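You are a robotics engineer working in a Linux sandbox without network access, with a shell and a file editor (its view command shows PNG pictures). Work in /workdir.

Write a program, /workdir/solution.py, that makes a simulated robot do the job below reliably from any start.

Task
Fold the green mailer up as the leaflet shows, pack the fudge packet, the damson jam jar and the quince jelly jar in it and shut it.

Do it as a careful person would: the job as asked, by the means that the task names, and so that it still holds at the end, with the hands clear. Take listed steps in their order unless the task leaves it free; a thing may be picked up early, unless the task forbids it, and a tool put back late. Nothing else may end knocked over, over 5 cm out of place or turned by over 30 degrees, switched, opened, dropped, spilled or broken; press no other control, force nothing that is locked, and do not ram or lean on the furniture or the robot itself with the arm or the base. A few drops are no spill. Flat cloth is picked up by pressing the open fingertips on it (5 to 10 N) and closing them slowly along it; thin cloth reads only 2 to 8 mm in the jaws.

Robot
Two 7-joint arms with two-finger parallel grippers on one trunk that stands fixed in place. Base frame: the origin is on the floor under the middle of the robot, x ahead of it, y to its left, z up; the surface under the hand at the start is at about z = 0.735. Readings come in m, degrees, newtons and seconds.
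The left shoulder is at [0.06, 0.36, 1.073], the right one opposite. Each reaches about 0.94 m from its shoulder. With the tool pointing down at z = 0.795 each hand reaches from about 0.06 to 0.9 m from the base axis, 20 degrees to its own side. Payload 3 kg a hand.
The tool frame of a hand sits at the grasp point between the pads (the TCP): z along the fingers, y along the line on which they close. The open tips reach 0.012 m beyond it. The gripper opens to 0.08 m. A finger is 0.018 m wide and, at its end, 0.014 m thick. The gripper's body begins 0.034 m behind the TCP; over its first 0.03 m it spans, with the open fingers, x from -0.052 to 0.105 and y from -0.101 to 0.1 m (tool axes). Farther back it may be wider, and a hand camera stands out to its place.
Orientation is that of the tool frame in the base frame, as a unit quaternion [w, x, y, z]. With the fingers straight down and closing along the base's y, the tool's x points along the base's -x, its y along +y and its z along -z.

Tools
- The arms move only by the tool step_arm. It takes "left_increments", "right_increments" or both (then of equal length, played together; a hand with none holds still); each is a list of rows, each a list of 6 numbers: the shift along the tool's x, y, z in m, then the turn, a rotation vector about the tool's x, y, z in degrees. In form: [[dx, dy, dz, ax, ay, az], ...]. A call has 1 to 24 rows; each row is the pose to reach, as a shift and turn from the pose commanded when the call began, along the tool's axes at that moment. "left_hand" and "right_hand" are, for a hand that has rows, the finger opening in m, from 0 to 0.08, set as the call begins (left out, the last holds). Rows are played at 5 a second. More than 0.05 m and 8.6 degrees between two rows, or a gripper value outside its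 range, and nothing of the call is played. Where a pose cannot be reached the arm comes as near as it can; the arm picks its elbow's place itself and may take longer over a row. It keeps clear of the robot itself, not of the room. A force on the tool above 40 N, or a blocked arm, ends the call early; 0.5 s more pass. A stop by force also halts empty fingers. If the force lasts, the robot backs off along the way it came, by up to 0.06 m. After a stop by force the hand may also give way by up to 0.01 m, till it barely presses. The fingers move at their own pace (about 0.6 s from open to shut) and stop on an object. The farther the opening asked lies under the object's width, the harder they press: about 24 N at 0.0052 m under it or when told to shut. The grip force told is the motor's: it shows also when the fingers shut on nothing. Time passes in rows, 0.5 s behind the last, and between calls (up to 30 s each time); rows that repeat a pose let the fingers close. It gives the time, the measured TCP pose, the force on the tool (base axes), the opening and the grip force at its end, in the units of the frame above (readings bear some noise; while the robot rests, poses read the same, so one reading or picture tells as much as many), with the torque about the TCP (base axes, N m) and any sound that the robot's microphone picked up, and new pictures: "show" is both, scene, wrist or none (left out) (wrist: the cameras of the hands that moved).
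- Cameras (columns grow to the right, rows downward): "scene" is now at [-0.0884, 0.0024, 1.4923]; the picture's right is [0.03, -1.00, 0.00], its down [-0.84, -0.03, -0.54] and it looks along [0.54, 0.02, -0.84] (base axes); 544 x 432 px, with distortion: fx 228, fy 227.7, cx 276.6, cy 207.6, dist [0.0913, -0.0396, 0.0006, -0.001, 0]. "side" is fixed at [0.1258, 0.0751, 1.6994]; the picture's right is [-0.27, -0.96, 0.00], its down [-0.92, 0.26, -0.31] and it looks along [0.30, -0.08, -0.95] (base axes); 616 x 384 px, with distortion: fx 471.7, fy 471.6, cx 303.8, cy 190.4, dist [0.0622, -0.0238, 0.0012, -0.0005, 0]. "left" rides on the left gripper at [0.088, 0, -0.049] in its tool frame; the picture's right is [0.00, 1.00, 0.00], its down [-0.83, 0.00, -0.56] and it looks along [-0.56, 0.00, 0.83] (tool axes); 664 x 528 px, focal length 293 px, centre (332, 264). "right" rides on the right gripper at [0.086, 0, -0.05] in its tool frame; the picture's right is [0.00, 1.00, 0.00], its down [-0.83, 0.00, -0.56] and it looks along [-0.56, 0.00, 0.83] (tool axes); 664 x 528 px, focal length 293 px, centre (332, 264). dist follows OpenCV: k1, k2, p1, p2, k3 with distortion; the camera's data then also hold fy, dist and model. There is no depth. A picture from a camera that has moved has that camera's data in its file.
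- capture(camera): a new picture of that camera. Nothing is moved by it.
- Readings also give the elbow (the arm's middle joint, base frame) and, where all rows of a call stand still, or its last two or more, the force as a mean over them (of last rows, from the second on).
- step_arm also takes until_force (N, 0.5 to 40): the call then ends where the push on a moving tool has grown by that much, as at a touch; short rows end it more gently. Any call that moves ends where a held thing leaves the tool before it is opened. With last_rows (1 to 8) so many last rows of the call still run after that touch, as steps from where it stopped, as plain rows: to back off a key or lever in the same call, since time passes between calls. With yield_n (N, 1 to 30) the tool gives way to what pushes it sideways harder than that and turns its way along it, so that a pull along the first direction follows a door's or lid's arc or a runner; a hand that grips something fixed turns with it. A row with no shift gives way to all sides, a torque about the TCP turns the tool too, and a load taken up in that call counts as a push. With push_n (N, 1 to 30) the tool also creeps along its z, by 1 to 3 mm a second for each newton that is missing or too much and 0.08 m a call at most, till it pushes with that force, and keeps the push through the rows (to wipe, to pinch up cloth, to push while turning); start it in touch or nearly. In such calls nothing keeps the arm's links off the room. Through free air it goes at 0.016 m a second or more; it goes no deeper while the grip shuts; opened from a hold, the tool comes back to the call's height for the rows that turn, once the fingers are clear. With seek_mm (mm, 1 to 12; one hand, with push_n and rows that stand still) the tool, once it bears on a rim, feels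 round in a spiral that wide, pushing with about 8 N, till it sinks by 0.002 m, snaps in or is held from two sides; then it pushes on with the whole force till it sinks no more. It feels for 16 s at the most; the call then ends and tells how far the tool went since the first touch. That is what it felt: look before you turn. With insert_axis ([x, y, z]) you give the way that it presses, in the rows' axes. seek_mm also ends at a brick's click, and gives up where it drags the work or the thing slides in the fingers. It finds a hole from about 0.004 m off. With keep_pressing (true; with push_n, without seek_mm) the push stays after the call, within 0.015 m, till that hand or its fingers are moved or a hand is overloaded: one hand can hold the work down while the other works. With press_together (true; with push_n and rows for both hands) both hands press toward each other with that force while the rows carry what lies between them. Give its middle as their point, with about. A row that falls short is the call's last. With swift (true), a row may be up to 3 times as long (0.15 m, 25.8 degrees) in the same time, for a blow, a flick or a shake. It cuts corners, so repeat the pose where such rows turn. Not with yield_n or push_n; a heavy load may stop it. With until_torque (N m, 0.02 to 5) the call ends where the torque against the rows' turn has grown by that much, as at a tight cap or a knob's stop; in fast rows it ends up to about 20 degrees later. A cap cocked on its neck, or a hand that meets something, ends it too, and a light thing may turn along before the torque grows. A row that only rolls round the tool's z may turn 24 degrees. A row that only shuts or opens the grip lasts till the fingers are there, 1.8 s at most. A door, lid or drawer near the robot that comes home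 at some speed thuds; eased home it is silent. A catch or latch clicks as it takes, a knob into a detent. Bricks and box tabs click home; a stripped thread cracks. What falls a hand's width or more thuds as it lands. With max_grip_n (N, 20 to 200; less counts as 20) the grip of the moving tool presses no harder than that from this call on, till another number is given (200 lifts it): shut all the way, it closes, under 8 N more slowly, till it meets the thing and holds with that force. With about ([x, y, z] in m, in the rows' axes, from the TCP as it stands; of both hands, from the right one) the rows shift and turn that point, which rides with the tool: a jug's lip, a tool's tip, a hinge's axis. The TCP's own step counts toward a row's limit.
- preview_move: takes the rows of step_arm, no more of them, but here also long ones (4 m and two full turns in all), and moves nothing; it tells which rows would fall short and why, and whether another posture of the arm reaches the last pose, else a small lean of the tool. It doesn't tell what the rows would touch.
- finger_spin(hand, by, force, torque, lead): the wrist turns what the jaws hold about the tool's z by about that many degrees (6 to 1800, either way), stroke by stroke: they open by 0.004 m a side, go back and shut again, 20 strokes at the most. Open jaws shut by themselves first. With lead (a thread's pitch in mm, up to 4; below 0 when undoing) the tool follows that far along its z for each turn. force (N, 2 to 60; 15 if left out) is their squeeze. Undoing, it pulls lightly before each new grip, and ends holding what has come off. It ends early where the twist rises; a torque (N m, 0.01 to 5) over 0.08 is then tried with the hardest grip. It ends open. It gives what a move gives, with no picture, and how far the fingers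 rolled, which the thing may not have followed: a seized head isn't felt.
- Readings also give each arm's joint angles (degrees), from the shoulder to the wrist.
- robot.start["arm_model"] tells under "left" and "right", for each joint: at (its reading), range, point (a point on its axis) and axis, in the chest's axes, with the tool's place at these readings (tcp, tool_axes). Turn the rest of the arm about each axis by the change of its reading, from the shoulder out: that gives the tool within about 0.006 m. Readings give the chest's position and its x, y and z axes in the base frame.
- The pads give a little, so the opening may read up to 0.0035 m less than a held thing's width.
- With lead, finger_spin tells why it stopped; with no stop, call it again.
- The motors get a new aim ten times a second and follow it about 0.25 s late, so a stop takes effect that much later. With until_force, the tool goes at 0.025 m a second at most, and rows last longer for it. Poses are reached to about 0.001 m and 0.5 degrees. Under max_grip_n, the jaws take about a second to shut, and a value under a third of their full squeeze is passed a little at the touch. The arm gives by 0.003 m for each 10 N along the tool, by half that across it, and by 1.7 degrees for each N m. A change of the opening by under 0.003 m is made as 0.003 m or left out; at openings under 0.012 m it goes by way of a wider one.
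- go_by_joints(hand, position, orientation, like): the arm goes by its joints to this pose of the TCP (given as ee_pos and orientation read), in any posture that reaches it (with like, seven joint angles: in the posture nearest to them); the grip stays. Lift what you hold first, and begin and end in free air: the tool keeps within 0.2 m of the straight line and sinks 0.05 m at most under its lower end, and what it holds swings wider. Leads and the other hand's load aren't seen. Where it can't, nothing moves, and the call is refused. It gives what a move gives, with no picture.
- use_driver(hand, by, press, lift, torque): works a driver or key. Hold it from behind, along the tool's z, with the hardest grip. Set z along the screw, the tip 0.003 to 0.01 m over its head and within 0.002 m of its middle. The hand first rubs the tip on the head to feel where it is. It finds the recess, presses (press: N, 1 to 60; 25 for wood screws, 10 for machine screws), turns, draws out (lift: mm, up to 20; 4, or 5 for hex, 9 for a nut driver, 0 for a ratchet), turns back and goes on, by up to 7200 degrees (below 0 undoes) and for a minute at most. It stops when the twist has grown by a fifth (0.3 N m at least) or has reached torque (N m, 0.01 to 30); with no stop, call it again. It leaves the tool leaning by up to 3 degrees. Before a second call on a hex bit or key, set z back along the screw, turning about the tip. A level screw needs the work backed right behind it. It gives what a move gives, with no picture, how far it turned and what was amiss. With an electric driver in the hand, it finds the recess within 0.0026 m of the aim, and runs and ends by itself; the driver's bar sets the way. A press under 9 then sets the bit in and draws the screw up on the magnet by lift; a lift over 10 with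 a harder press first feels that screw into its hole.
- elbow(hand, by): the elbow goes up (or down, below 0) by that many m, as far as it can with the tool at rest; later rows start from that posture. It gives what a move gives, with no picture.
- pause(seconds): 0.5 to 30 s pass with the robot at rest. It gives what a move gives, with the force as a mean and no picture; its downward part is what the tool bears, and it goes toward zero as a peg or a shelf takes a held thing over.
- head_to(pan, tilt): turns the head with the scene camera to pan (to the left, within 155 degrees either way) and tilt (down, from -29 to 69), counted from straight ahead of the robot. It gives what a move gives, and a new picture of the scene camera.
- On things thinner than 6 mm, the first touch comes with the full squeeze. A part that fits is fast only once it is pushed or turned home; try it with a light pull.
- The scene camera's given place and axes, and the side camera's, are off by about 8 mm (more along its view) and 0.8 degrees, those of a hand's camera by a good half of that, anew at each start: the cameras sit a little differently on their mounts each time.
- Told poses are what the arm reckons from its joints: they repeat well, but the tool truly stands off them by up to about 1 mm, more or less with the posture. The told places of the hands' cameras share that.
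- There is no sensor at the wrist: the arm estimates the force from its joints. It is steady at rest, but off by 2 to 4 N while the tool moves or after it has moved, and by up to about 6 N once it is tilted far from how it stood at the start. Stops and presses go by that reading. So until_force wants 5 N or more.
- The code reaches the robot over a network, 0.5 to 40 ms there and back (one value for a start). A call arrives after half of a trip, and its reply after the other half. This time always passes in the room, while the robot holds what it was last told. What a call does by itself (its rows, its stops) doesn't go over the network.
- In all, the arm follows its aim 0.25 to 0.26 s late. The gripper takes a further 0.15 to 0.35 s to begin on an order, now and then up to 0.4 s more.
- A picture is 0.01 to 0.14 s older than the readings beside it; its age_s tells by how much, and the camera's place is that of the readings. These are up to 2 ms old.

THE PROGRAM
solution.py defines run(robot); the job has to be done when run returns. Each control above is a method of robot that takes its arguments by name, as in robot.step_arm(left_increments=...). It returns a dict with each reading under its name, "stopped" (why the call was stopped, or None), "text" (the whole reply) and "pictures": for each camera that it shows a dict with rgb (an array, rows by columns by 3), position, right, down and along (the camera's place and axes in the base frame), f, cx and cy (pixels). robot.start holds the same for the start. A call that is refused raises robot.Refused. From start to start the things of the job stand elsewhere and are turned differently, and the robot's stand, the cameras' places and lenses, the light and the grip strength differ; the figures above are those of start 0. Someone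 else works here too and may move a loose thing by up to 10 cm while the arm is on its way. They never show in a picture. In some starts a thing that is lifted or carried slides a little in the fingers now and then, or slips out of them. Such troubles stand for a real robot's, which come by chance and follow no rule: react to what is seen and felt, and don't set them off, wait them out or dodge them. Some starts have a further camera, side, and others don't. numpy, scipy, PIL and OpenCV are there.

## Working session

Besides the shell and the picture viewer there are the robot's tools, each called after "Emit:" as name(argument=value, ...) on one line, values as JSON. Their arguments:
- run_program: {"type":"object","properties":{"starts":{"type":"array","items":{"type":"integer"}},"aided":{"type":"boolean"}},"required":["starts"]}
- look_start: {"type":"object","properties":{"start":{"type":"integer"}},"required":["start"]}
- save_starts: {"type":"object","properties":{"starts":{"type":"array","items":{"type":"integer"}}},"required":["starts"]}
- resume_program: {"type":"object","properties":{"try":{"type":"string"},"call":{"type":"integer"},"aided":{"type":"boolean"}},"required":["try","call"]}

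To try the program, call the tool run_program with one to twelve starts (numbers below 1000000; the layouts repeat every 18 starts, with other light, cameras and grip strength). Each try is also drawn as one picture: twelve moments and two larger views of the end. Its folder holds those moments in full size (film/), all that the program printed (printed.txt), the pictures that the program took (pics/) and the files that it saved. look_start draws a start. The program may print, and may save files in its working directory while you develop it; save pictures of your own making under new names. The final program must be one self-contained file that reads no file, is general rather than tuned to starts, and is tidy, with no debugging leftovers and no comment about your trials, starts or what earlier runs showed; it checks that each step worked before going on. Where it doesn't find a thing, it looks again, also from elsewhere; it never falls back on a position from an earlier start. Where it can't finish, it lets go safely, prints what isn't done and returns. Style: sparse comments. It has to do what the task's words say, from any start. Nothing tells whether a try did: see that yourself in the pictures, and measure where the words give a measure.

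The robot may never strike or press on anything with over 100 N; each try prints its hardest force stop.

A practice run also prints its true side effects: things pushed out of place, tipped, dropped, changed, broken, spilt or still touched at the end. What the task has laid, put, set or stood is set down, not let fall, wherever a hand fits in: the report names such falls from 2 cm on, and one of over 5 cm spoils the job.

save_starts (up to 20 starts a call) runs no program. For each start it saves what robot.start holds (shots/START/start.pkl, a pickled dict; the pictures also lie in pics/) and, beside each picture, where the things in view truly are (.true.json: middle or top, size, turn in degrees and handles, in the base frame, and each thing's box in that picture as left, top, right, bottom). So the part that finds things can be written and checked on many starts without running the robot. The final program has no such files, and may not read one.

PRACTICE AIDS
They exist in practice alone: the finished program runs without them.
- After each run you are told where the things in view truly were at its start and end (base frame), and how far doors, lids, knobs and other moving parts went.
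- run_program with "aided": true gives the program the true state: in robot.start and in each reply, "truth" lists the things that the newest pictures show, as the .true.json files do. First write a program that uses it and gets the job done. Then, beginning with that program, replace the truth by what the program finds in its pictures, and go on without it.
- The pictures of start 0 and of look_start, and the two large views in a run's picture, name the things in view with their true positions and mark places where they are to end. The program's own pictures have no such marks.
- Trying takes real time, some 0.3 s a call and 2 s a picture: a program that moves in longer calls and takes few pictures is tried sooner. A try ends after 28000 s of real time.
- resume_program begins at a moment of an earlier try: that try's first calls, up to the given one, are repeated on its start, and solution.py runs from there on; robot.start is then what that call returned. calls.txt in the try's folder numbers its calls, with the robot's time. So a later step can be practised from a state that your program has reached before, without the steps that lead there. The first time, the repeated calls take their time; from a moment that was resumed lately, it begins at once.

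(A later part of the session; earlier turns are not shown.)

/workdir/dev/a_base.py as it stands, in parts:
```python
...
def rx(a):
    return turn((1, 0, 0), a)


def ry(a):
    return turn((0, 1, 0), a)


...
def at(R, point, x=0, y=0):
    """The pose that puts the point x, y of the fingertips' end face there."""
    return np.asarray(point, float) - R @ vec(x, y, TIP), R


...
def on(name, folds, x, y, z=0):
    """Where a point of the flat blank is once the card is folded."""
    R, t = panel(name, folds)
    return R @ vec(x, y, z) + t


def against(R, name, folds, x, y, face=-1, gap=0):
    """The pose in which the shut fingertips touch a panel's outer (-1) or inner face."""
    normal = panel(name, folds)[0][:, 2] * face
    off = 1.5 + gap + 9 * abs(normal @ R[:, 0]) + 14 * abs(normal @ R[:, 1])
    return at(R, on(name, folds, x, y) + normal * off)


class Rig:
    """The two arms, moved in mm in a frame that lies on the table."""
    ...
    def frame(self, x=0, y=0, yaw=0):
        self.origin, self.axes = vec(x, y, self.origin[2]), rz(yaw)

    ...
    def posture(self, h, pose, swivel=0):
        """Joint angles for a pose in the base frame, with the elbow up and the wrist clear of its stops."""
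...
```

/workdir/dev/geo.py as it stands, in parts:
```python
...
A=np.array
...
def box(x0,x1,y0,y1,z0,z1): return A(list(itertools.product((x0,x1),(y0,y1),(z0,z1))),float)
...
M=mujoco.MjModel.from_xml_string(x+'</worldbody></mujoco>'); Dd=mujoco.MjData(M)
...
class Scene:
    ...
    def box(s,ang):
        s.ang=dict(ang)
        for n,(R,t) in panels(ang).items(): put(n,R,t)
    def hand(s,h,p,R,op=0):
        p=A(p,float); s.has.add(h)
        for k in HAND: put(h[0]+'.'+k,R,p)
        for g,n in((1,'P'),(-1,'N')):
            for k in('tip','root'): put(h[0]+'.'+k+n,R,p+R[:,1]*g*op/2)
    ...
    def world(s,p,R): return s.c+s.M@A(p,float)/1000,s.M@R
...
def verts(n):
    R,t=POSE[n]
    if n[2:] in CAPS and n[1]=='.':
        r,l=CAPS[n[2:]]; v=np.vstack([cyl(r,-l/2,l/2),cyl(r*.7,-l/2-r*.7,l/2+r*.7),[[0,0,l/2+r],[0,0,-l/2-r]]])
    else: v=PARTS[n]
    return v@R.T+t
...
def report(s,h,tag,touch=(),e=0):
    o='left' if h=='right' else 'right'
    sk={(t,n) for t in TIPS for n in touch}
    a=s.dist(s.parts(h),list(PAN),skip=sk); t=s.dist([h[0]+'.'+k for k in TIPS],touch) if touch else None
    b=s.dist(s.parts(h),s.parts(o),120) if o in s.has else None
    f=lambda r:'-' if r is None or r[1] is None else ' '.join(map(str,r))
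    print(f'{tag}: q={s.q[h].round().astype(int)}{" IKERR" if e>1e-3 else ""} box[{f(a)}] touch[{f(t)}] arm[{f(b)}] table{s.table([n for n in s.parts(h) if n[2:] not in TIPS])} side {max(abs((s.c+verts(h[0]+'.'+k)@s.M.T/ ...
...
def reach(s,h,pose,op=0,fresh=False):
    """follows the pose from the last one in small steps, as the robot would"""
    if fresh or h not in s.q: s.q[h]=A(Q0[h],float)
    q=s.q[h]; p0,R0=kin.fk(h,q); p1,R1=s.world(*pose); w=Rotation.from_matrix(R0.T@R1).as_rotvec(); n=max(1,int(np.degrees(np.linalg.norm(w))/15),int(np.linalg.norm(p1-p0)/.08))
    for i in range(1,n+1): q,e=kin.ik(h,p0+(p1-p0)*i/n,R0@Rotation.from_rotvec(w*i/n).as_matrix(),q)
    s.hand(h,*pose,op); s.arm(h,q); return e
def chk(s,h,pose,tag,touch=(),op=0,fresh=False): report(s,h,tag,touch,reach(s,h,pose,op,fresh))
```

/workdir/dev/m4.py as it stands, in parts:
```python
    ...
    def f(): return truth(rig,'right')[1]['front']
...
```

```bash
cd /workdir/dev; cat lib1.py e7.py e8.py e9.py e10.py e11.py e12.py; for r in 036 037 038 039 040 041; do echo == $r; cat ../runs/${r}_*/printed.txt | cut -c1-200 | head -40; done
```

```text
import numpy as np, cv2
from scipy.spatial.transform import Rotation as Rot
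A=np.array
def cs(a): return np.cos(np.radians(a))
def sn(a): return np.sin(np.radians(a))
def turn(ax,a):
    x,y,z=ax; K=A([[0,-z,y],[z,0,-x],[-y,x,0.]]); return np.eye(3)+sn(a)*K+(1-cs(a))*K@K
def rx(a): return turn((1,0,0),a)
def ry(a): return turn((0,1,0),a)
def rz(a): return turn((0,0,1),a)
DOWN=np.diag([-1.,1,-1])
def qmat(q): return Rot.from_quat([q[1],q[2],q[3],q[0]]).as_matrix()
def matq(R):
    q=Rot.from_matrix(R).as_quat(); return [float(q[3]),*map(float,q[:3])]
def hand(cam,toward=0,lean=0): return turn((-sn(toward),cs(toward),0),lean)@rz(cam-180)@DOWN
HINGE={'front':('base',(0,-49),(-1,0)),'back':('base',(0,49),(1,0)),'lid':('back',(0,112),(1,0)),'flap':('lid',(0,206.6),(1,0))}
for n,s in(('L',-1),('R',1)):
    for k,par,x in(('fe','front',87.5),('be','back',87.5),('out','base',90.8),('top','out'+n,153.8),('in','top'+n,160.7),('wing','lid',80)): HINGE[k+n]=(par,(s*x,0),(0,-s))
def panel(n,ang):
    if n=='base': return np.eye(3),A([0,0,1.5])
    par,h,ax=HINGE[n]; R,t=panel(par,ang); Q=turn((*ax,0),ang.get(n,0)); h=A([*h,0.])
    return R@Q,t+R@(h-Q@h)
def on(n,ang,x,y,z=0):
    R,t=panel(n,ang); return R@A([x,y,z],float)+t
TIP=12.3
def press(R,n,ang,x,y,side=-1,gap=0,mid=0,half=14):
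    """TCP pose at which the fingertips (middle at tool y=mid) touch that face of panel n at its point x,y"""
    Q,t=panel(n,ang); N=Q[:,2]*side
    d=9*abs(N@R[:,0])+half*abs(N@R[:,1])
    return Q@A([x,y,0.])+t+N*(1.5+d+gap)-R@A([0,mid,TIP]),R
TRUE={'base':'green mailer','front':'front wall','back':'back wall','lid':'lid','flap':'tuck flap'}
for n,w in(('L','left'),('R','right')):
    for k,v in(('fe','front ear'),('be','back ear'),('out','outer wall'),('top','wall top'),('in','inner wall'),('wing','lid wing')): TRUE[k+n]=w+' '+v
class Short(Exception): pass
class Bot:
    def __init__(s,robot):
        s.r=robot; s.last=robot.start; s.cmd={}; s.th={}; s.c=A([0,0,.735]); s.M=np.eye(3)
        s.note(robot.start)
        for h in('left','right'): s.sync(h)
    def note(s,o):
        if 'left_ee_pos' in o: s.last=o
        for x in o.get('truth') or (): s.th[x['name'].replace('green mailer ','')]=x
        for k in o:
            if 'sound' in k and o[k]: print('  SOUND',o[k])
        return o
    def wpose(s,h): return A(s.last[h+'_ee_pos']),qmat(s.last[h+'_orientation'])
    def pose(s,h):
        p,R=s.wpose(h); return s.M.T@(p-s.c)*1000,s.M.T@R
    def aim(s,h):
        p,R=s.cmd[h]; return s.M.T@(p-s.c)*1000,s.M.T@R
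    def sync(s,h): s.cmd[h]=s.wpose(h)
    def F(s,h): return s.M.T@A(s.last[h+'_wrist_force'])
    def path(s,h,pts,ds,da):
        p,R=s.cmd[h]; out=[]
        for q,Q in pts:
            q=s.c+s.M@A(q,float)/1000; Q=R if Q is None else s.M@Q
            rv=Rot.from_matrix(R.T@Q).as_rotvec()
            n=max(1,int(np.ceil(max(np.linalg.norm(q-p)*1000/ds,np.degrees(np.linalg.norm(rv))/da)-1e-9)))
            for i in range(1,n+1): out.append((p+(q-p)*i/n,R@Rot.from_rotvec(rv*i/n).as_matrix()))
            p,R=q,Q
        return out
    def go(s,h,pts,ds=40,da=8,op=None,**kw):
        P=s.path(h,pts,ds,da)
        for i in range(0,len(P),24):
            a=dict(kw); p,R=s.cmd[h]
            a[h+'_increments']=[[*map(float,R.T@(q-p)),*map(float,Rot.from_matrix(R.T@Q).as_rotvec(degrees=True))] for q,Q in P[i:i+24]]
            if op is not None and i==0: a[h+'_hand']=op/1000
            o=s.note(s.r.step_arm(**a)); s.cmd[h]=P[i:i+24][-1]
            ex=[l for l in o['text'].split('\n') if not l.startswith(('time','left_','right_','chest','head','left joints','right joints','stops so','truth','stopped in'))]
            if ex: print('  MSG',' | '.join(ex)[:300])
            if 'as far as the arm can' in o['text']: s.sync(h); raise Short()
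            if o['stopped']:
                ('as was asked' in o['stopped']) or print('STOP',o['stopped'][:90])
                if 'passed its limit' in o['stopped'] and not getattr(s,'brave',0): s.sync(h); s.say('x',h); s.look('x',h); raise Short()
                s.sync(h); break
        return o
    def by(s,h,d,**kw): return s.go(h,[(s.aim(h)[0]+d,None)],**kw)
    def grip(s,h,op,n=5,**kw): return s.go(h,[s.aim(h)]*n,op=op,**kw)
    def jump(s,h,p,R,like):
        s.note(s.r.go_by_joints(hand=h,position=list(map(float,s.c+s.M@A(p,float)/1000)),orientation=matq(s.M@R),like=list(map(float,like)))); s.sync(h)
    def say(s,tag,*hs):
        for h in hs: print(f"{tag} {h[0]} p={s.pose(h)[0].round(1)} err={(s.pose(h)[0]-s.aim(h)[0]).round(1)} F={s.F(h).round(1)} o={s.last[h+'_opening']*1000:.1f} q={np.round(s.last[h+'_joint angles']).astype(int)}")
    def look(s,tag,*cams):
        for k in s.th: s.th[k]['old']=True
        for c in cams or ('side',): s.note(s.r.capture(camera=c))
        m=s.th['green mailer']
        print(tag,' '.join(f"{k}={s.th[v]['now']}{'?'*s.th[v].get('old',0)}" for k,v in TRUE.items() if abs(s.th.get(v,{}).get('now',0))>1.2),'| base',(s.M.T@(A(m['centre'])-s.c)*1000).round(),m['yaw'],m['tilt'],'?'*m.get('old',0))
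    def ang(s): return {k:s.th[v]['now'] for k,v in TRUE.items() if 'now' in s.th.get(v,{})}
    def frame(s):
        m=s.th['green mailer']; s.c=A([*m['centre'][:2],.735]); s.M=rz(m['yaw'])
    def hold(s,h,x,y,R,op,n=15,z=3):
        low=9*abs(R[2,0])+(14+op/2)*abs(R[2,1]); p=A([x,y,z+low])-R@A([0,0,TIP])
        s.go(h,[(p+[0,0,4],R)],op=op)
        s.go(h,[(p-[0,0,6],R)],ds=.5,until_force=5)
        s.grip(h,None,8,push_n=n,keep_pressing=True)
    def off(s,h,up=30):
        s.sync(h); s.by(h,[0,0,up]); s.sync(h)
def run(robot):
    b=Bot(robot); b.frame()
    D=rz(-90)@DOWN
    b.go(left=[(b.w(30,30,150),b.o(rx(-25)@D))],right=[(b.w(30,-125,150),b.o(D)),(b.w(30,-125,17),None)],lh=0.0,rh=0)
    b.hold('left',30,35,None,.0,25,z=6); b.say('hold',['left'])
    b.go(right=[(b.w(30,-125,8),None)],ds=.0005,until_force=5,tag='table')
    z0=b.loc('right')[2]-12.3
    def at(R,E,x,y,z): return (b.w(x,y,z+z0)-b.o(R)@A(E)/1000,b.o(R))
    Ex=(9,0,12.3) if (D@A([1,0,0]))[1]>0 else (-9,0,12.3)
    Ey=(0,14,12.3)
    Ec=(Ex[0],14,12.3)
    V=[('fast',D,Ex,0,0,3),('corot',D,Ex,1,0,1),('over',rx(-12)@D,Ex,0,0,1),('ramp',rx(5)@D,Ex,0,1.6,1),('corner',rz(45)@D,None,0,0,1),('outer',DOWN,Ey,0,0,1)]
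    for name,R,E,co,h,st in V:
        if E is None: E=max([(sx*9,sy*14,12.3) for sx in(1,-1) for sy in(1,-1)],key=lambda e:(R@A(e))[1])
        b.go(right=[at(R,E,30,-120,15),at(R,E,30,-116,h+1)]); b.sync('right')
        b.go(right=[at(R,E,30,-113,h-.5),at(R,E,30,-108,h-1)],ds=.001)
        out=[name,'start',(b.M.T@(b.pose('right')[0]+b.pose('right')[1]@A(E)/1000-b.c)*1000).round(1),(b.M.T@b.F('right')).round(1)]
        for a0,a1 in((0,3),(3,6),(6,9),(9,15)):
            b.go(right=[at(rx(-a*co)@R,E,30,-49-59*cs(a),h-1+63*sn(a)) for a in np.arange(a0+st,a1+.1,st)])
            f=b.M.T@b.F('right'); out+=[a1,f[1:].round(1)]
            if f[1]>-2.5: break
        print(*out); brief(b,'left','front wall')
        b.go(right=[at(R,E,30,-125,20)],ds=.004); brief(b,'left','front wall')
def run(robot):
    b=Bot(robot); b.frame()
    D=rz(-90)@DOWN
    H=rx(-20)@D; D=rz(90)@DOWN
    b.note(robot.go_by_joints(hand='right',position=list(b.w(-30,-125,150)),orientation=matq(b.o(D)),like=[18,45,8,104,-12,31,-144])); b.sync('right')
    b.go(left=[(b.w(30,70,150),b.o(H))],right=[(b.w(-30,-125,17),None)],lh=0.05,rh=0)
    b.hold('left',-10,36,None,.05,30,z=5); b.say('hold',['left'])
    b.go(right=[(b.w(-30,-125,8),None)],ds=.0005,until_force=5,tag='table')
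    z0=b.loc('right')[2]-12.3
    def at(R,E,x,y,z): return (b.w(x,y,z+z0)-b.o(R)@A(E)/1000,b.o(R))
    Ex=(9,0,12.3) if (D@A([1,0,0]))[1]>0 else (-9,0,12.3)
    V=[('slow',D,Ex,0,0,1,5,0),('fast',D,Ex,0,0,5,5,0),('corot',D,Ex,1,0,1,5,0),('ramp',D,Ex,-1,0,1,5,0),('pad',rx(4)@DOWN,(0,-40,12.3),0,0.8,1,6,.08)]
    for name,R,E,co,h,st,pre,op in V:
        b.go(right=[at(R,E,-30,-120,35)],rh=op)
        b.go(right=[at(R,E,-30,-117,h+3),at(R,E,-30,-116,h+1)],ds=.004)
        b.go(right=[at(R,E,-30,-113,h-.2),at(R,E,-30,-112+pre,h-3)],ds=.001)
        def tip(): return (b.M.T@(b.pose('right')[0]+b.pose('right')[1]@A(E)/1000-b.c)*1000-[0,0,z0]).round(1)[1:]
        print(name,'start',tip(),(b.M.T@b.F('right')).round(1)[1:])
        for a0,a1 in(((0,4),(4,7),(7,10),(10,15),(15,20),(20,30),(30,45)) if st<4 else ((0,30),)):
            b.go(right=[at(rx(-a*co)@R,E,-30,-49-(63-pre)*cs(a),h-2.5+(63-pre)*sn(a)) for a in np.arange(a0+st,a1+.1,st)])
            f=b.M.T@b.F('right'); b.cap('left'); print('  ',a1,tip(),f[1:].round(1),b.th['front wall']['now'],b.th['green mailer']['tilt'])
            if f[1]>-2.5: break
        b.go(right=[at(R,E,-30,-125,30)],ds=.004); brief(b,'left','front wall')
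        if b.th['front wall']['now']>5: break
def run(robot):
    b=Bot(robot); b.c=A([.506,-.042,.735]); b.M=rz(88)
    b.cap('left'); b.frame()
    D=rz(90)@DOWN; E=(-9,0,12.3)
    def at(R,x,y,z): return (b.w(x,y,z)-b.o(R)@A(E)/1000,b.o(R))
    def ang():
        b.cap('left'); return b.th['front wall']['now']
    R=rx(12)@D
    def Q(a,r=45): return at(R,-30,-49-r*cs(a)-1.5*sn(a),1.5+r*sn(a)-1.5*cs(a))
    print(ang()); b.note(robot.pause(seconds=20)); print('after 20 s',ang())
    for top,dw,st in ((120,0,2),(120,20,2),(120,0,10),(100,20,2),(128,3,2)):
        b.go(right=[Q(a) for a in np.arange(50,top+1,5)]); print(top,ang(),(b.M.T@b.F('right')).round(1),end=' ')
        if dw: b.note(robot.pause(seconds=dw)); print('dwell',ang(),(b.M.T@b.F('right')).round(1),end=' ')
        b.go(right=[Q(a) for a in np.arange(top,89,-st)]); print('at 90',ang(),end=' ')
        b.go(right=[Q(a) for a in np.arange(90,49,-st)]); print('released',ang(),end=' ')
        b.note(robot.pause(seconds=10)); print('10 s',ang())
def run(robot):
    b=Bot(robot); b.c=A([.507,-.044,.735]); b.M=rz(86.5)
    def wall(a,x=65,lean=20,h=45,up=0):
        R=rx(90-a)@hand(0,0,lean); return on('front',{'front':a},x,-49-h)+[0,0,up],R
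    R=hand(90)
    b.go('right',[([-68,0,87],R)],ds=8,op=52); b.look('open','right')
    for op,z in((52,50),(40,37),(28,27),(17,23),(11,23),(0,23)):
        b.go('right',[([min(-93.5+op/2,0) if op>11 else -87.3,0,z+TIP],R)]*3,ds=5,op=op); b.say('p','right'); b.look('  ','right')
    b.grip('right',30); b.look('let go','right')
    b.grip('right',0)
    for a in(76,82,88,92):
        b.go('left',[wall(a,up=-2)],ds=2,da=2); b.say('w','left'); b.look('  ','right')
    b.grip('right',30); b.look('let go','right'); b.grip('left',50); b.look('let go','right')
    b.by('left',[0,0,80]); b.by('right',[0,0,80]); b.go('right',[([-40,-80,160],hand(90,270,20))]); b.look('end','right','left')
def tab(b,n='L'):
    a=b.ang(); o=a['out'+n]; t=o+a['top'+n]; i=t+a['in'+n]
    return f"tabX={90.83+63.02*cs(o)+6.78*cs(t)+63.9*cs(i):.2f} z={1.5+63.02*sn(o)+6.78*sn(t)+63.9*sn(i):.2f} top={a['top'+n]} out={o} front={a['front']} c={(b.M.T@(A(b.th['green mailer']['centre'])-b.c)*1000).round()} {b.th['green mailer']['yaw']}"
def run(robot):
    b=Bot(robot); b.c=A([.507,-.044,.735]); b.M=rz(86.5); b.brave=1
    R=hand(90); X=-86.3
    def st(t): b.note(robot.capture(camera='right')); print(t,tab(b),b.pose('right')[0].round(1),b.F('right').round(1),b.last['right_opening'],b.last['right_grip_force'])
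    b.go('right',[([X,0,25+TIP],R)]*5,op=14); st('14')
    w=9
    while w<26:
        w+=2; o=b.go('right',[([X,0,25+TIP],hand(90+w))],da=1)
        if o['right_grip_force']>4.5: break
    st(w)
    b.grip('left',40); b.by('left',[30,0,80]); st('H off')
    b.go('right',[([X,0,15+TIP],hand(90+w))],ds=1); st('press')
    for i in range(3):
        o=b.go('right',[([X,0,15+TIP],R)],da=1)
        if not o['stopped']: break
    st('untwist')
    for x,z in((X+1,12),(X+2.5,10),(X+4,8)):
        o=b.go('right',[([x,0,z+TIP],R)],ds=.5); st('in')
        if 'click' in o['text']: break
    b.by('right',[0,0,10]); b.grip('right',30); b.go('right',[([-87,0,100],R)],ds=10); st('off')
def tab(b,n='L'):
    a=b.ang()
    return f"{a['out'+n]} {a['top'+n]} {a['in'+n]} front={a['front']} tilt={b.th['green mailer']['tilt']}"
def run(robot):
    b=Bot(robot); b.c=A([.507,-.044,.735]); b.M=rz(86.5); b.brave=1
    R=hand(90); X=-86.3
    def wall(a,x=65,lean=20,h=45,up=0):
        R=rx(90-a)@hand(0,0,lean); return on('front',{'front':a},x,-49-h)+[0,0,up],R
    def st(t): b.note(robot.capture(camera='right')); print(t,tab(b),b.F('left').round(),b.F('right').round())
    for op,xi,z in ((32,-70,28),(44,-62,33),(56,-52,40),(70,-42,50)):
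        b.go('right',[([xi-op/2,0,z+TIP],R)]*5,op=op); st(f'## {op}')
        b.grip('left',45); st(' free'); b.grip('left',0)
        for a in (76,70,62,76,82,91):
            b.go('left',[wall(a)],ds=1,da=1); st(f' {a}')
        b.grip('left',45); st(' free'); b.grip('left',0)
== 036
15 tabX=78.75 z=3.18 top=70.9 out=89.6 [-85.1  -0.3  37.4] [ 0.6  0.4 -0.2] 0.0161
press tabX=78.50 z=3.12 top=71.8 out=89.5 [-84.8  -1.   33.8] [-2.   4.4 15.9] 0.0161
2 tabX=78.17 z=3.15 top=71.8 out=89.5 [-85.1  -1.1  33.7] [-3.8  4.  16.1] 0.0166
4 tabX=78.39 z=3.13 top=71.8 out=89.5 [-84.3  -1.1  33.9] [ 0.2  2.2 14.2] 0.0147
5 tabX=78.39 z=3.13 top=71.8 out=89.5 [-84.3  -1.2  33.9] [ 3.5  2.9 13.3] 0.0149
6 tabX=78.39 z=3.13 top=71.8 out=89.5 [-84.5  -1.4  33.9] [ 2.7  3.8 13.8] 0.0152
7 tabX=78.39 z=3.14 top=71.7 out=89.5 [-84.7  -1.4  33.8] [ 4.8 -0.3 12.9] 0.0154
8 tabX=78.62 z=3.13 top=71.6 out=89.5 [-84.7  -1.4  33.8] [ 5.1 -0.1 13.2] 0.0156
10 tabX=79.42 z=3.12 top=70.9 out=89.6 [-86.   -1.5  33.5] [ 5.9  1.5 12.4] 0.0157
12 tabX=81.33 z=3.02 top=70.4 out=89.7 [-86.9  -1.4  33.4] [ 7.8 -1.  11.3] 0.0151
STOP stopped in row 1 (right hand): the held thing left the tool; the commanded pose is now the
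off tabX=83.37 z=3.04 top=69.4 out=89.8 [-87.7  -0.3 100.2] [-0.  -1.5 -1. ] 0.03
== 037
0 tabX=21.48 z=73.29 top=63.2 out=89.7 front=91.2 ear=89.4 c=[-0.  2.  1.] [-67.9   0.1  86.8] [-0.2 -1.   0.4] 0.0604
H off tabX=21.28 z=72.93 top=64.4 out=89.8 front=78.6 ear=89.4 c=[-0.  2.  2.] [-67.9   0.1  86.4] [-0.2  0.3  0.2] 0.0603
60 tabX=25.09 z=43.77 top=68.8 out=89.9 front=78.8 ear=89.4 c=[-0.  2.  1.] [-67.2   0.1  62.2] [-1.2  0.2  2.1] 0.0604
44 tabX=37.50 z=23.79 top=69.0 out=89.9 front=79.0 ear=89.4 c=[-0.  1.  1.] [-72.7   0.6  49.6] [-0.6  0.1  2.3] 0.0444
28 tabX=60.15 z=8.79 top=67.8 out=88.7 front=76.4 ear=89.0 c=[2. 2. 1.] [-78.4  -0.2  40. ] [-0.6  0.6  0.4] 0.0265
18 tabX=71.93 z=4.60 top=68.5 out=89.3 front=76.4 ear=89.2 c=[1. 2. 1.] [-82.8  -0.4  38.8] [ 0.1 -0.2  1.9] 0.0176
10 tabX=84.35 z=3.48 top=65.1 out=90.0 front=76.5 ear=89.5 c=[1. 2. 2.] [-86.4  -0.2  37.9] [-0.2  0.4  0.7] 0.0093
press tabX=82.78 z=3.73 top=62.9 out=90.1 front=76.9 ear=89.6 c=[2. 1. 1.] [-85.4  -0.8  34.6] [-5.1  6.2 29.6] 0.0103
open tabX=75.12 z=5.09 top=57.6 out=89.8 front=76.9 ear=89.4 c=[-1.  2.  2.] [-85.4  -0.5  35.4] [-0.5 -0.7  1. ] 0.0159
in tabX=73.49 z=4.15 top=66.7 out=90.4 front=77.1 ear=92.3 c=[-1.  2.  1.] [-84.4  -0.9  34.2] [-9.5  7.7 34.2] 0.017
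off tabX=54.96 z=13.48 top=54.5 out=88.3 front=77.0 ear=88.9 c=[-15.  -2.  46.] [-87.    0.5  99.5] [-0.8 -0.2 -0.2] 0.0302
== 038
14 tabX=79.89 z=3.13 top=70.3 out=89.7 front=91.3 c=[1. 1. 2.] 87.0 [-86.4  -0.2  37.6] [ 2.   0.4 -0.4] 0.0142 0.2
17 tabX=84.51 z=3.08 top=68.7 out=90.0 front=91.3 c=[1. 1. 2.] 87.0 [-86.2  -0.4  37.5] [-0.9 -0.2 -0.5] 0.0146 6.7
STOP stopped in row 1 (right hand): the held thing left the tool; the commanded pose is now the
H off tabX=83.62 z=3.09 top=68.7 out=90.0 front=91.3 c=[ 0. 11.  2.] 93.0 [-86.2  -0.5  37.3] [-1.  -0.5 -0.5] 0.0132 1.4
press tabX=83.34 z=2.95 top=70.1 out=89.9 front=91.3 c=[ 0. 11.  1.] 94.0 [-86.4  -0.9  34. ] [-3.8  5.  15.8] 0.0133 1.9
  MSG heard: click
untwist tabX=83.37 z=0.70 top=89.9 out=89.5 front=87.9 c=[ 0. 11.  2.] 93.0 [-85.6  -1.4  31.9] [-2.   2.1  8.9] 0.0133 1.7
in tabX=83.26 z=0.65 top=90.1 out=89.7 front=88.0 c=[ 0. 10.  1.] 93.0 [-85.3  -1.5  31.8] [-4.3  4.6 16.3] 0.0135 3.2
in tabX=83.28 z=0.56 top=90.1 out=90.4 front=88.0 c=[ 0. 10.  1.] 93.0 [-84.5  -1.4  31.8] [-7.8  5.9 21.7] 0.014 4.3
in tabX=83.28 z=0.55 top=90.2 out=90.4 front=88.0 c=[2. 9. 1.] 93.0 [-82.5  -2.   31.7] [-9.1  4.7 25.8] 0.014 4.9
off tabX=83.26 z=0.67 top=90.2 out=89.5 front=88.0 c=[ 5. 10.  1.] 93.0 [-87.5   0.1  99.7] [ 0.5 -1.5 -0.5] 0.0299 0.1
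== 039
Traceback (most recent call last):
  File "solution.py", line 107, in run
    st('0')
    ~~^^^^^
  File "solution.py", line 106, in st
    def st(t): b.note(robot.capture(camera='right')); print(t,tab(b),b.F('left').round(),b.F('right').round(),b.last['right_grip_force'])
                                                              ~~~^^^
  File "solution.py", line 100, in tab
    return f"tabX={90.83+63.02*cs(o)+6.78*cs(t)+63.9*cs(i):.1f} z={1.5+63.02*sn(o)+6.78*sn(t)+63.9*sn(i):.1f} top={a['top'+n]} out={o} front={a['front']} ear={a['fe'+n]} tilt={b.th['green mailer']['ti
                                                                                                                                                               ~^^^^^^^^
KeyError: 'feL'
== 040
0 tabX=71.1 z=4.4 top=72.6 out=89.1 front=91.3 ear=None tilt=0 [1. 0. 0.] [ 0. -0. -0.] 0.3
18 tabX=76.6 z=3.3 top=72.3 out=89.4 front=91.3 ear=89.4 tilt=0 [ 0. -1.  3.] [ 2.  1. -1.] 1.1
85 tabX=77.9 z=3.2 top=71.9 out=89.5 front=90.6 ear=89.4 tilt=5 [-1.  2.  1.] [ 3. -1. -1.] 1.2
80 tabX=77.9 z=3.2 top=72.0 out=89.4 front=82.2 ear=89.3 tilt=2 [-0.  1.  0.] [ 1.  0. -1.] 0.0
75 tabX=77.7 z=3.2 top=72.4 out=89.4 front=79.5 ear=89.3 tilt=4 [-1.  2.  1.] [ 2. -1. -0.] 1.3
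70 tabX=77.7 z=3.2 top=72.4 out=89.4 front=79.1 ear=89.2 tilt=6 [-2.  5.  2.] [ 2. -3.  5.] 0.9
62 tabX=77.6 z=3.2 top=72.5 out=89.3 front=78.4 ear=89.2 tilt=9 [-1. 10.  9.] [ 2. -7. 10.] 0.1
70 tabX=77.8 z=3.2 top=71.8 out=89.3 front=78.1 ear=89.2 tilt=6 [-3.  2.  1.] [1. 0. 7.] 0.3
75 tabX=78.2 z=3.2 top=71.0 out=89.5 front=78.0 ear=89.3 tilt=3 [-1.  1. -0.] [ 1.  0. -0.] 0.8
80 tabX=78.0 z=3.3 top=70.8 out=89.5 front=78.1 ear=89.3 tilt=1 [-1. -3.  2.] [ 1.  0. -0.] 0.3
85 tabX=78.1 z=3.2 top=72.0 out=89.4 front=83.6 ear=89.3 tilt=1 [-2. -1.  1.] [ 1. -0. -1.] 0.7
91 tabX=78.1 z=3.2 top=71.8 out=89.5 front=89.9 ear=89.4 tilt=0 [-1.  0.  2.] [ 1. -1. -0.] 1.5
12 tabX=80.2 z=3.1 top=70.5 out=89.7 front=90.0 ear=89.4 tilt=0 [-1.  1.  0.] [ 2. -1. -0.] 1.3
85 tabX=81.4 z=3.0 top=70.5 out=89.7 front=85.5 ear=89.4 tilt=0 [-2.  1.  1.] [ 2. -1. -1.] 1.1
80 tabX=82.1 z=3.0 top=70.4 out=89.7 front=80.9 ear=89.4 tilt=1 [-3.  2.  2.] [ 2. -1. -1.] 1.1
75 tabX=82.3 z=3.0 top=70.5 out=89.7 front=79.7 ear=89.4 tilt=4 [-2.  3.  2.] [ 2. -1.  2.] 1.1
70 tabX=82.3 z=3.0 top=70.5 out=89.7 front=79.3 ear=89.4 tilt=6 [-1.  5.  1.] [ 2. -4.  5.] 0.8
62 tabX=82.4 z=2.9 top=70.6 out=89.7 front=78.7 ear=89.3 tilt=9 [-1. 10.  9.] [ 3. -7. 10.] 1.0
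70 tabX=82.4 z=2.9 top=70.6 out=89.7 front=78.4 ear=89.4 tilt=6 [-4.  3.  0.] [2. 0. 7.] 1.5
75 tabX=82.8 z=3.0 top=70.2 out=89.7 front=78.4 ear=89.4 tilt=3 [-1.  0.  0.] [ 2. -0. -0.] 0.8
80 tabX=82.6 z=3.0 top=70.0 out=89.7 front=78.5 ear=89.4 tilt=1 [-1. -0.  2.] [ 2.  1. -1.] 1.3
85 tabX=82.8 z=3.0 top=70.2 out=89.8 front=83.5 ear=89.4 tilt=1 [-1.  1.  2.] [ 2.  0. -1.] 0.9
91 tabX=83.1 z=3.0 top=70.1 out=89.9 front=89.8 ear=89.5 tilt=1 [-0.  0.  2.] [ 1.  0. -0.] 0.6
== 041
## 32 88.7 71.8 90.5 front=91.3 tilt=0 [ 1. -0.  2.] [ 1.  0. -0.]
 free 87.7 70.4 81.7 front=88.1 tilt=0 [1. 0. 0.] [0. 1. 0.]
 76 88.4 68.7 84.1 front=77.0 tilt=1 [-0.  1.  2.] [ 1.  1. -0.]
 70 88.7 69.3 86.8 front=75.7 tilt=5 [1. 1. 2.] [1. 1. 0.]
 62 88.6 69.1 86.6 front=74.8 tilt=9 [2. 5. 5.] [ 2. -4.  7.]
 76 88.5 67.5 85.4 front=75.6 tilt=0 [-0. -1.  1.] [0. 1. 1.]
 82 88.2 69.0 84.4 front=81.2 tilt=1 [ 0. -0. -0.] [-0.  1.  1.]
 91 87.9 69.3 84.6 front=89.9 tilt=1 [-0.  1.  1.] [-0.  1.  1.]
 free 87.7 69.0 82.8 front=86.0 tilt=0 [0. 1. 0.] [-1.  1.  1.]
## 44 86.4 66.3 75.0 front=90.7 tilt=0 [-1.  1.  1.] [ 0. -0.  0.]
 free 86.4 66.1 75.0 front=90.3 tilt=0 [-0.  1.  0.] [-0. -0.  0.]
 76 87.5 64.3 77.4 front=77.8 tilt=1 [-0.  3.  2.] [ 0. -0.  0.]
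 70 86.7 63.7 77.4 front=70.4 tilt=0 [0. 2. 1.] [-0. -0.  0.]
 62 85.6 64.0 77.8 front=63.8 tilt=1 [-1.  3.  2.] [ 0. -1.  0.]
 76 87.5 62.8 78.0 front=75.1 tilt=0 [0. 0. 1.] [-0. -1.  0.]
 82 86.9 63.5 77.7 front=81.4 tilt=0 [-0. -1.  1.] [-0. -0.  0.]
 91 86.3 63.3 77.8 front=90.4 tilt=0 [-0.  2.  1.] [-0. -1.  0.]
 free 86.2 63.2 77.4 front=90.3 tilt=0 [1. 1. 1.] [-0. -0.  1.]
## 56 83.3 60.2 67.8 front=90.5 tilt=0 [1. 1. 1.] [-1. -1.  0.]
 free 83.2 59.9 68.1 front=90.3 tilt=0 [0. 2. 1.] [-1. -1.  0.]
 76 84.9 55.3 77.9 front=83.1 tilt=7 [1. 1. 3.] [-1. -1.  0.]
 70 86.1 57.3 78.0 front=80.0 tilt=10 [0. 2. 1.] [-1. -1.  0.]
 62 87.0 59.5 77.5 front=75.8 tilt=14 [2. 3. 5.] [-0. -1. -0.]
 76 85.3 56.1 71.4 front=75.2 tilt=0 [-1.  0.  3.] [-1. -2.  0.]
 82 84.3 56.3 71.5 front=81.1 tilt=0 [-0. -1.  2.] [-1. -1. -0.]
 91 82.9 55.0 73.2 front=90.1 tilt=0 [-0. -1.  2.] [-1. -1. -0.]
 free 82.8 55.2 73.0 front=87.0 tilt=0 [ 2. -0.  1.] [-1. -1. -0.]
## 70 77.9 48.2 54.3 front=90.9 tilt=0 [ 3. -1.  2.] [-2. -1. -0.]
 free 55.3 48.1 54.2 front=71.0 tilt=0 [ 3. -0.  1.] [-1. -1. -0.]
 76 47.8 48.0 54.0 front=75.9 tilt=0 [2. 1. 5.] [-1. -1. -0.]
 70 47.7 48.0 54.0 front=70.0 tilt=0 [1. 1. 4.] [-1. -1. -0.]
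 62 47.8 48.0 54.0 front=62.1 tilt=0 [2. 2. 5.] [-1. -1.  0.]
 76 47.6 48.0 54.0 front=75.6 tilt=0 [-0.  1.  3.] [-1. -1. -0.]
 82 47.3 48.0 54.0 front=81.3 tilt=0 [0. 0. 4.] [-2. -1. -0.]
 91 47.5 48.0 54.0 front=90.4 tilt=0 [ 1. -1.  3.] [-1. -1. -0.]
 free 47.5 48.0 54.0 front=70.9 tilt=0 [ 1. -1.  0.] [-1. -1. -0.]
```

View /workdir/start0/pics/000_scene.png

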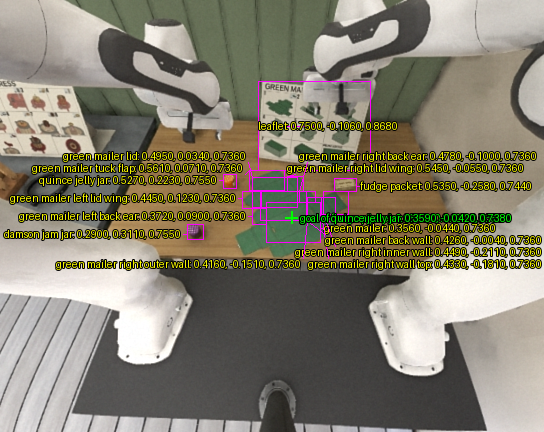

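```bash
cd /workdir/dev; cat ../runs/059_start4/printed.txt | tail -8; cat > t9.py <<'E'
from geo import *
import types
rig=Rig(types.SimpleNamespace(start=kin.ST))
def G(f): return {k.replace('fear','fear').replace('bear','bear'):v for k,v in f.items()}
def start(s,h,pose,op=0,sw=0):
    q=rig.posture(h,rig.world(pose),sw); s.q[h]=A(q); reach(s,h,pose,op)
def front_grip(s,a,x=45,height=47,lean=15):
    az=90+90*s
    return on('front',{'front':a},-s*x,-49-height), rx(90-a)@hand(az,az,lean)
for sd,ha,hb,e in((-1,'left','right','L'),(1,'right','left','R')):
    s=Scene(.46,0,-90); rig.frame(460,0,-90); f={'front':58,'back':60}; s.box(f)
    start(s,hb,front_grip(sd,58),3); report(s,hb,'B',('front',))
    az=90-90*sd; R=hand(az+180,az,55)
    for n,y in(('bear',79),('fear',-79)):
        for i,a in enumerate((0,30,60,90,115)):
            f[n+e]=a; s.box(f); p=against(R,n+e,f,sd*120,y)
            if i==0 and n=='bear': start(s,ha,p)
            chk(s,ha,p,f'{n}{a} {p[0].round()}',(n+e,))
        f[n+e]=60
E
python3 t9.py
```

```text
0 105.4 56.4 56.4
0 105.4 57.5 57.5
0 105.2 58.4 58.4
30 105.3 61.6 61.6
30 105.1 61.6 61.6
0 105.1 61.6 61.6
end front=62 back=59 |1,-0,0.2 
B: q=[  43   23    0  139 -149   18   96] box[11.3 r.cam fearR] touch[0.0 r.tipP front] arm[-] table(11.8, 'r.body') side 0.33
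bear0 [-130.   79.   26.]: q=[ 14  36   0 125  89  53  24] box[10.7 l.cam wingL] touch[-5.2 l.tipP bearL] arm[-] table(6.2, 'l.plug') side 0.42
bear30 [-135.   63.   35.]: q=[ 13  33   0 129  90  53  23] box[12.6 l.plug inL] touch[-0.1 l.tipP bearL] arm[-] table(15.3, 'l.plug') side 0.42
bear60 [-126.   46.   45.]: q=[ 14  30   1 132  92  52  22] box[14.1 l.body wingL] touch[-0.1 l.tipP bearL] arm[-] table(25.5, 'l.plug') side 0.42
bear90 [-104.   36.   51.]: q=[ 16  29   2 133  94  50  22] box[-7.7 l.body wingL] touch[-0.1 l.tipP bearL] arm[114.4 l.cam r.body] table(31.2, 'l.plug') side 0.41
bear115 [-93.  35.  51.]: q=[ 17  29   3 132  95  49  23] box[-17.4 l.body wingL] touch[-0.1 l.tipN bearL] arm[103.5 l.cam r.body] table(31.7, 'l.plug') side 0.40
fear0 [-130.  -80.   25.]: q=[ 15  25   4 149 105  52   6] box[17.2 l.tipN outL] touch[-5.6 l.tipN fearL] arm[109.8 l.cam r.plug] table(5.2, 'l.plug') side 0.41
fear30 [-135.  -64.   34.]: q=[ 15  24   3 148 102  52   9] box[12.4 l.plug inL] touch[-0.1 l.tipN fearL] arm[117.8 l.cam r.plug] table(14.8, 'l.plug') side 0.42
fear60 [-126.  -47.   45.]: q=[ 15  23   4 146 101  51  13] box[22.6 l.plug inL] touch[-0.1 l.tipN fearL] arm[117.2 l.cam r.plug] table(25.6, 'l.plug') side 0.42
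fear90 [-104.  -37.   51.]: q=[ 16  23   5 144 102  49  15] box[19.3 l.tipP front] touch[-0.1 l.tipP fearL] arm[105.4 l.cam r.plug] table(31.6, 'l.plug') side 0.41
fear115 [-92. -36.  52.]: q=[ 17  24   6 143 103  49  15] box[14.0 l.body bearL] touch[-0.1 l.tipP fearL] arm[94.6 l.cam r.body] table(32.1, 'l.plug') side 0.40
B: q=[  43   23    0  139 -149   18   96] box[11.3 l.cam fearL] touch[0.0 l.tipP front] arm[-] table(11.8, 'l.body') side 0.33
bear0 [130.  79.  26.]: q=[ 14  36   0 125  89  53  24] box[10.7 r.cam wingR] touch[-5.2 r.tipN bearR] arm[-] table(6.2, 'r.plug') side 0.42
bear30 [135.  63.  35.]: q=[ 13  33   0 129  90  53  23] box[12.6 r.plug inR] touch[-0.1 r.tipN bearR] arm[-] table(15.3, 'r.plug') side 0.42
bear60 [126.  46.  45.]: q=[ 14  30   1 132  92  52  22] box[14.1 r.body wingR] touch[-0.1 r.tipN bearR] arm[-] table(25.5, 'r.plug') side 0.42
bear90 [104.  36.  51.]: q=[ 16  29   3 133  94  50  22] box[-7.7 r.body wingR] touch[-0.1 r.tipP bearR] arm[114.4 r.cam l.body] table(31.2, 'r.plug') side 0.41
bear115 [93. 35. 51.]: q=[ 17  29   3 132  95  49  23] box[-17.4 r.body wingR] touch[-0.1 r.tipP bearR] arm[103.5 r.cam l.body] table(31.7, 'r.plug') side 0.40
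fear0 [130. -80.  25.]: q=[ 15  25   4 149 105  52   6] box[17.2 r.tipP outR] touch[-5.6 r.tipP fearR] arm[109.8 r.cam l.plug] table(5.2, 'r.plug') side 0.41
fear30 [135. -64.  34.]: q=[ 14  24   4 148 102  52   9] box[12.4 r.plug inR] touch[-0.1 r.tipP fearR] arm[117.8 r.cam l.plug] table(14.8, 'r.plug') side 0.42
fear60 [126. -47.  45.]: q=[ 15  23   4 146 101  51  13] box[22.6 r.plug inR] touch[-0.1 r.tipP fearR] arm[117.2 r.cam l.plug] table(25.6, 'r.plug') side 0.42
fear90 [104. -37.  51.]: q=[ 16  23   5 144 102  49  15] box[19.3 r.tipN front] touch[-0.1 r.tipP fearR] arm[105.4 r.cam l.plug] table(31.6, 'r.plug') side 0.41
fear115 [ 92. -36.  52.]: q=[ 17  24   6 143 103  49  15] box[14.0 r.body bearR] touch[-0.1 r.tipN fearR] arm[94.6 r.cam l.body] table(32.1, 'r.plug') side 0.40
```

```bash
cd /workdir/dev; cat > t9.py <<'E'
from geo import *
import types
rig=Rig(types.SimpleNamespace(start=kin.ST))
def start(s,h,pose,op=0,sw=0):
    q=rig.posture(h,rig.world(pose),sw); s.q[h]=A(q); reach(s,h,pose,op)
def front_grip(s,a,x=45,height=47,lean=15):
    az=90+90*s
    return on('front',{'front':a},-s*x,-49-height), rx(90-a)@hand(az,az,lean)
for cx in (440,520):
  for lean in (0,15):
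    for sw in (-35,0,30):
        s=Scene(cx/1000,0,-90); rig.frame(cx,0,-90)
        start(s,'right',front_grip(-1,90,lean=lean),3,sw); o=[s.q['right'].round().astype(int).tolist()]
        for a in range(88,57,-2): reach(s,'right',front_grip(-1,a,lean=lean),3)
        o.append(s.q['right'].round().astype(int).tolist()); print(cx,lean,sw,o,(s.c+verts('r.l4').mean(0)@s.M.T/1000).round(2))
E
python3 t9.py
```

```text
440 0 -35 [[86, 27, -35, 141, 44, 22, -78], [95, 37, -26, 149, 55, -20, -69]] [ 0.07 -0.11  1.28]
440 0 0 [[44, 21, 0, 144, 0, 15, -46], [111, 42, -51, 155, -5, -16, -14]] [ 0.03 -0.1   1.27]
440 0 30 [[7, 25, 30, 142, -38, 20, -19], [41, 21, 5, 143, -107, 25, 59]] [ 0.2  -0.23  1.34]
440 15 -35 [[85, 27, -35, 141, 82, 24, -114], [118, 46, -52, 139, 156, 15, -167]] [-0.   -0.1   1.26]
440 15 0 [[49, 22, 0, 143, 66, 11, -106], [111, 41, -49, 138, 164, 13, -181]] [ 0.03 -0.11  1.28]
440 15 30 [[8, 25, 30, 149, 3, 0, -57], [84, 37, -29, 158, 6, -33, -35]] [ 0.13 -0.12  1.28]
520 0 -35 [[77, 33, -35, 130, 42, 28, -82], [81, 38, -23, 140, 53, -18, -79]] [ 0.13 -0.11  1.27]
520 0 0 [[37, 26, 0, 132, 0, 21, -53], [94, 43, -46, 146, -6, -16, -23]] [ 0.1  -0.1   1.27]
520 0 30 [[3, 31, 30, 130, -36, 26, -27], [37, 26, 1, 134, -107, 20, 51]] [ 0.23 -0.23  1.32]
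520 15 -35 [[76, 33, -35, 131, 73, 30, -111], [100, 45, -47, 131, 149, 15, -171]] [ 0.07 -0.09  1.26]
520 15 0 [[40, 26, 0, 134, 49, 15, -97], [50, 35, -4, 148, 15, -33, -62]] [ 0.23 -0.17  1.28]
520 15 30 [[1, 31, 30, 137, -11, 8, -53], [61, 36, -17, 148, 6, -33, -50]] [ 0.2  -0.15  1.28]
```

```bash
cd /workdir/dev; cat > t9.py <<'E'
from geo import *
import types,sys
rig=Rig(types.SimpleNamespace(start=kin.ST))
def start(s,h,pose,op=0,sw=0):
    q=rig.posture(h,rig.world(pose),sw); s.q[h]=A(q); reach(s,h,pose,op)
def lid_grip(s,a,lean=40):
    az=90+90*s
    return at(rx(a-90)@hand(az,az,lean),on('back',{'back':a},-s*88,49+125))
def tilted(s,lean,tilt): return ry(s*lean)@hand(90,-90,tilt)
for cx,yaw in((460,-90),(440,90)):
  for sw in (0,30):
    print('---',cx,yaw,sw)
    sd=-1; ha,hb=('left','right') if yaw<0 else ('right','left')
    s=Scene(cx/1000,0,yaw); rig.frame(cx,0,yaw); f={'front':60,'back':60,'outR':50,'fearR':65,'bearR':65,'fearL':75,'bearL':75,'outL':50}; s.box(f)
    start(s,hb,lid_grip(sd,60),30,sw); report(s,hb,'B60',('lid','wingR'))
    f['back']=90; s.box(f); chk(s,hb,lid_grip(sd,90),'B90',('lid','wingR'),3)
    for i,(o,t,lean) in enumerate(((50,0,35),(80,15,25),(90,15,20),(90,30,10),(90,45,5))):
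        f.update(outL=o,topL=t,inL=t,fearL=90,bearL=90); s.box(f); p=against(tilted(sd,lean,40),'inL',f,-200,-10)
        if i==0: start(s,ha,p,0,sw)
        chk(s,ha,p,f'push{o},{t}',('inL',))
    f.update(outL=87,topL=65,inL=75); s.box(f)
    chk(s,ha,at(tilted(sd,0,40),(-73,-34,37)),'hook',('inL','outL','topL'),44)
    f.update(outL=90,topL=70,inL=105,front=89); s.box(f)
    chk(s,ha,at(tilted(sd,0,40),(-86,-8,39)),'tight',('inL','outL','topL'),14)
E
python3 t9.py
```

```text
--- 460 -90 0
B60: q=[ 15  33   0 109  52  66 -98] box[7.7 r.plug flap] touch[13.5 r.tipP lid] arm[-] table(73.7, 'r.cam') side 0.41
B90: q=[  19   14    6  136   75   36 -131] box[7.7 r.plug flap] touch[0.0 r.tipP wingR] arm[-] table(94.1, 'r.cam') side 0.41Traceback (most recent call last):
  File "/workdir/dev/t9.py", line 19, in <module>
    if i==0: start(s,ha,p,0,sw)
             ~~~~~^^^^^^^^^^^^^
  File "/workdir/dev/t9.py", line 5, in start
    q=rig.posture(h,rig.world(pose),sw); s.q[h]=A(q); reach(s,h,pose,op)
                                                      ~~~~~^^^^^^^^^^^^^
  File "/workdir/dev/geo.py", line 143, in reach
    q=s.q[h]; p0,R0=kin.fk(h,q); p1,R1=s.world(*pose); w=Rotation.from_matrix(R0.T@R1).as_rotvec(); n=max(1,int(np.degrees(np.linalg.norm(w))/15),int(np.linalg.norm(p1-p0)/.08))
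                    ~~~~~~^^^^^
  File "/workdir/dev/kin.py", line 13, in fk
    Q=rot(a,np.radians(q[i]-m['at'][i])); R=Q@R; t=Q@(t-p)+p
                       ~^^^
IndexError: too many indices for array: array is 0-dimensional, but 1 were indexed
```

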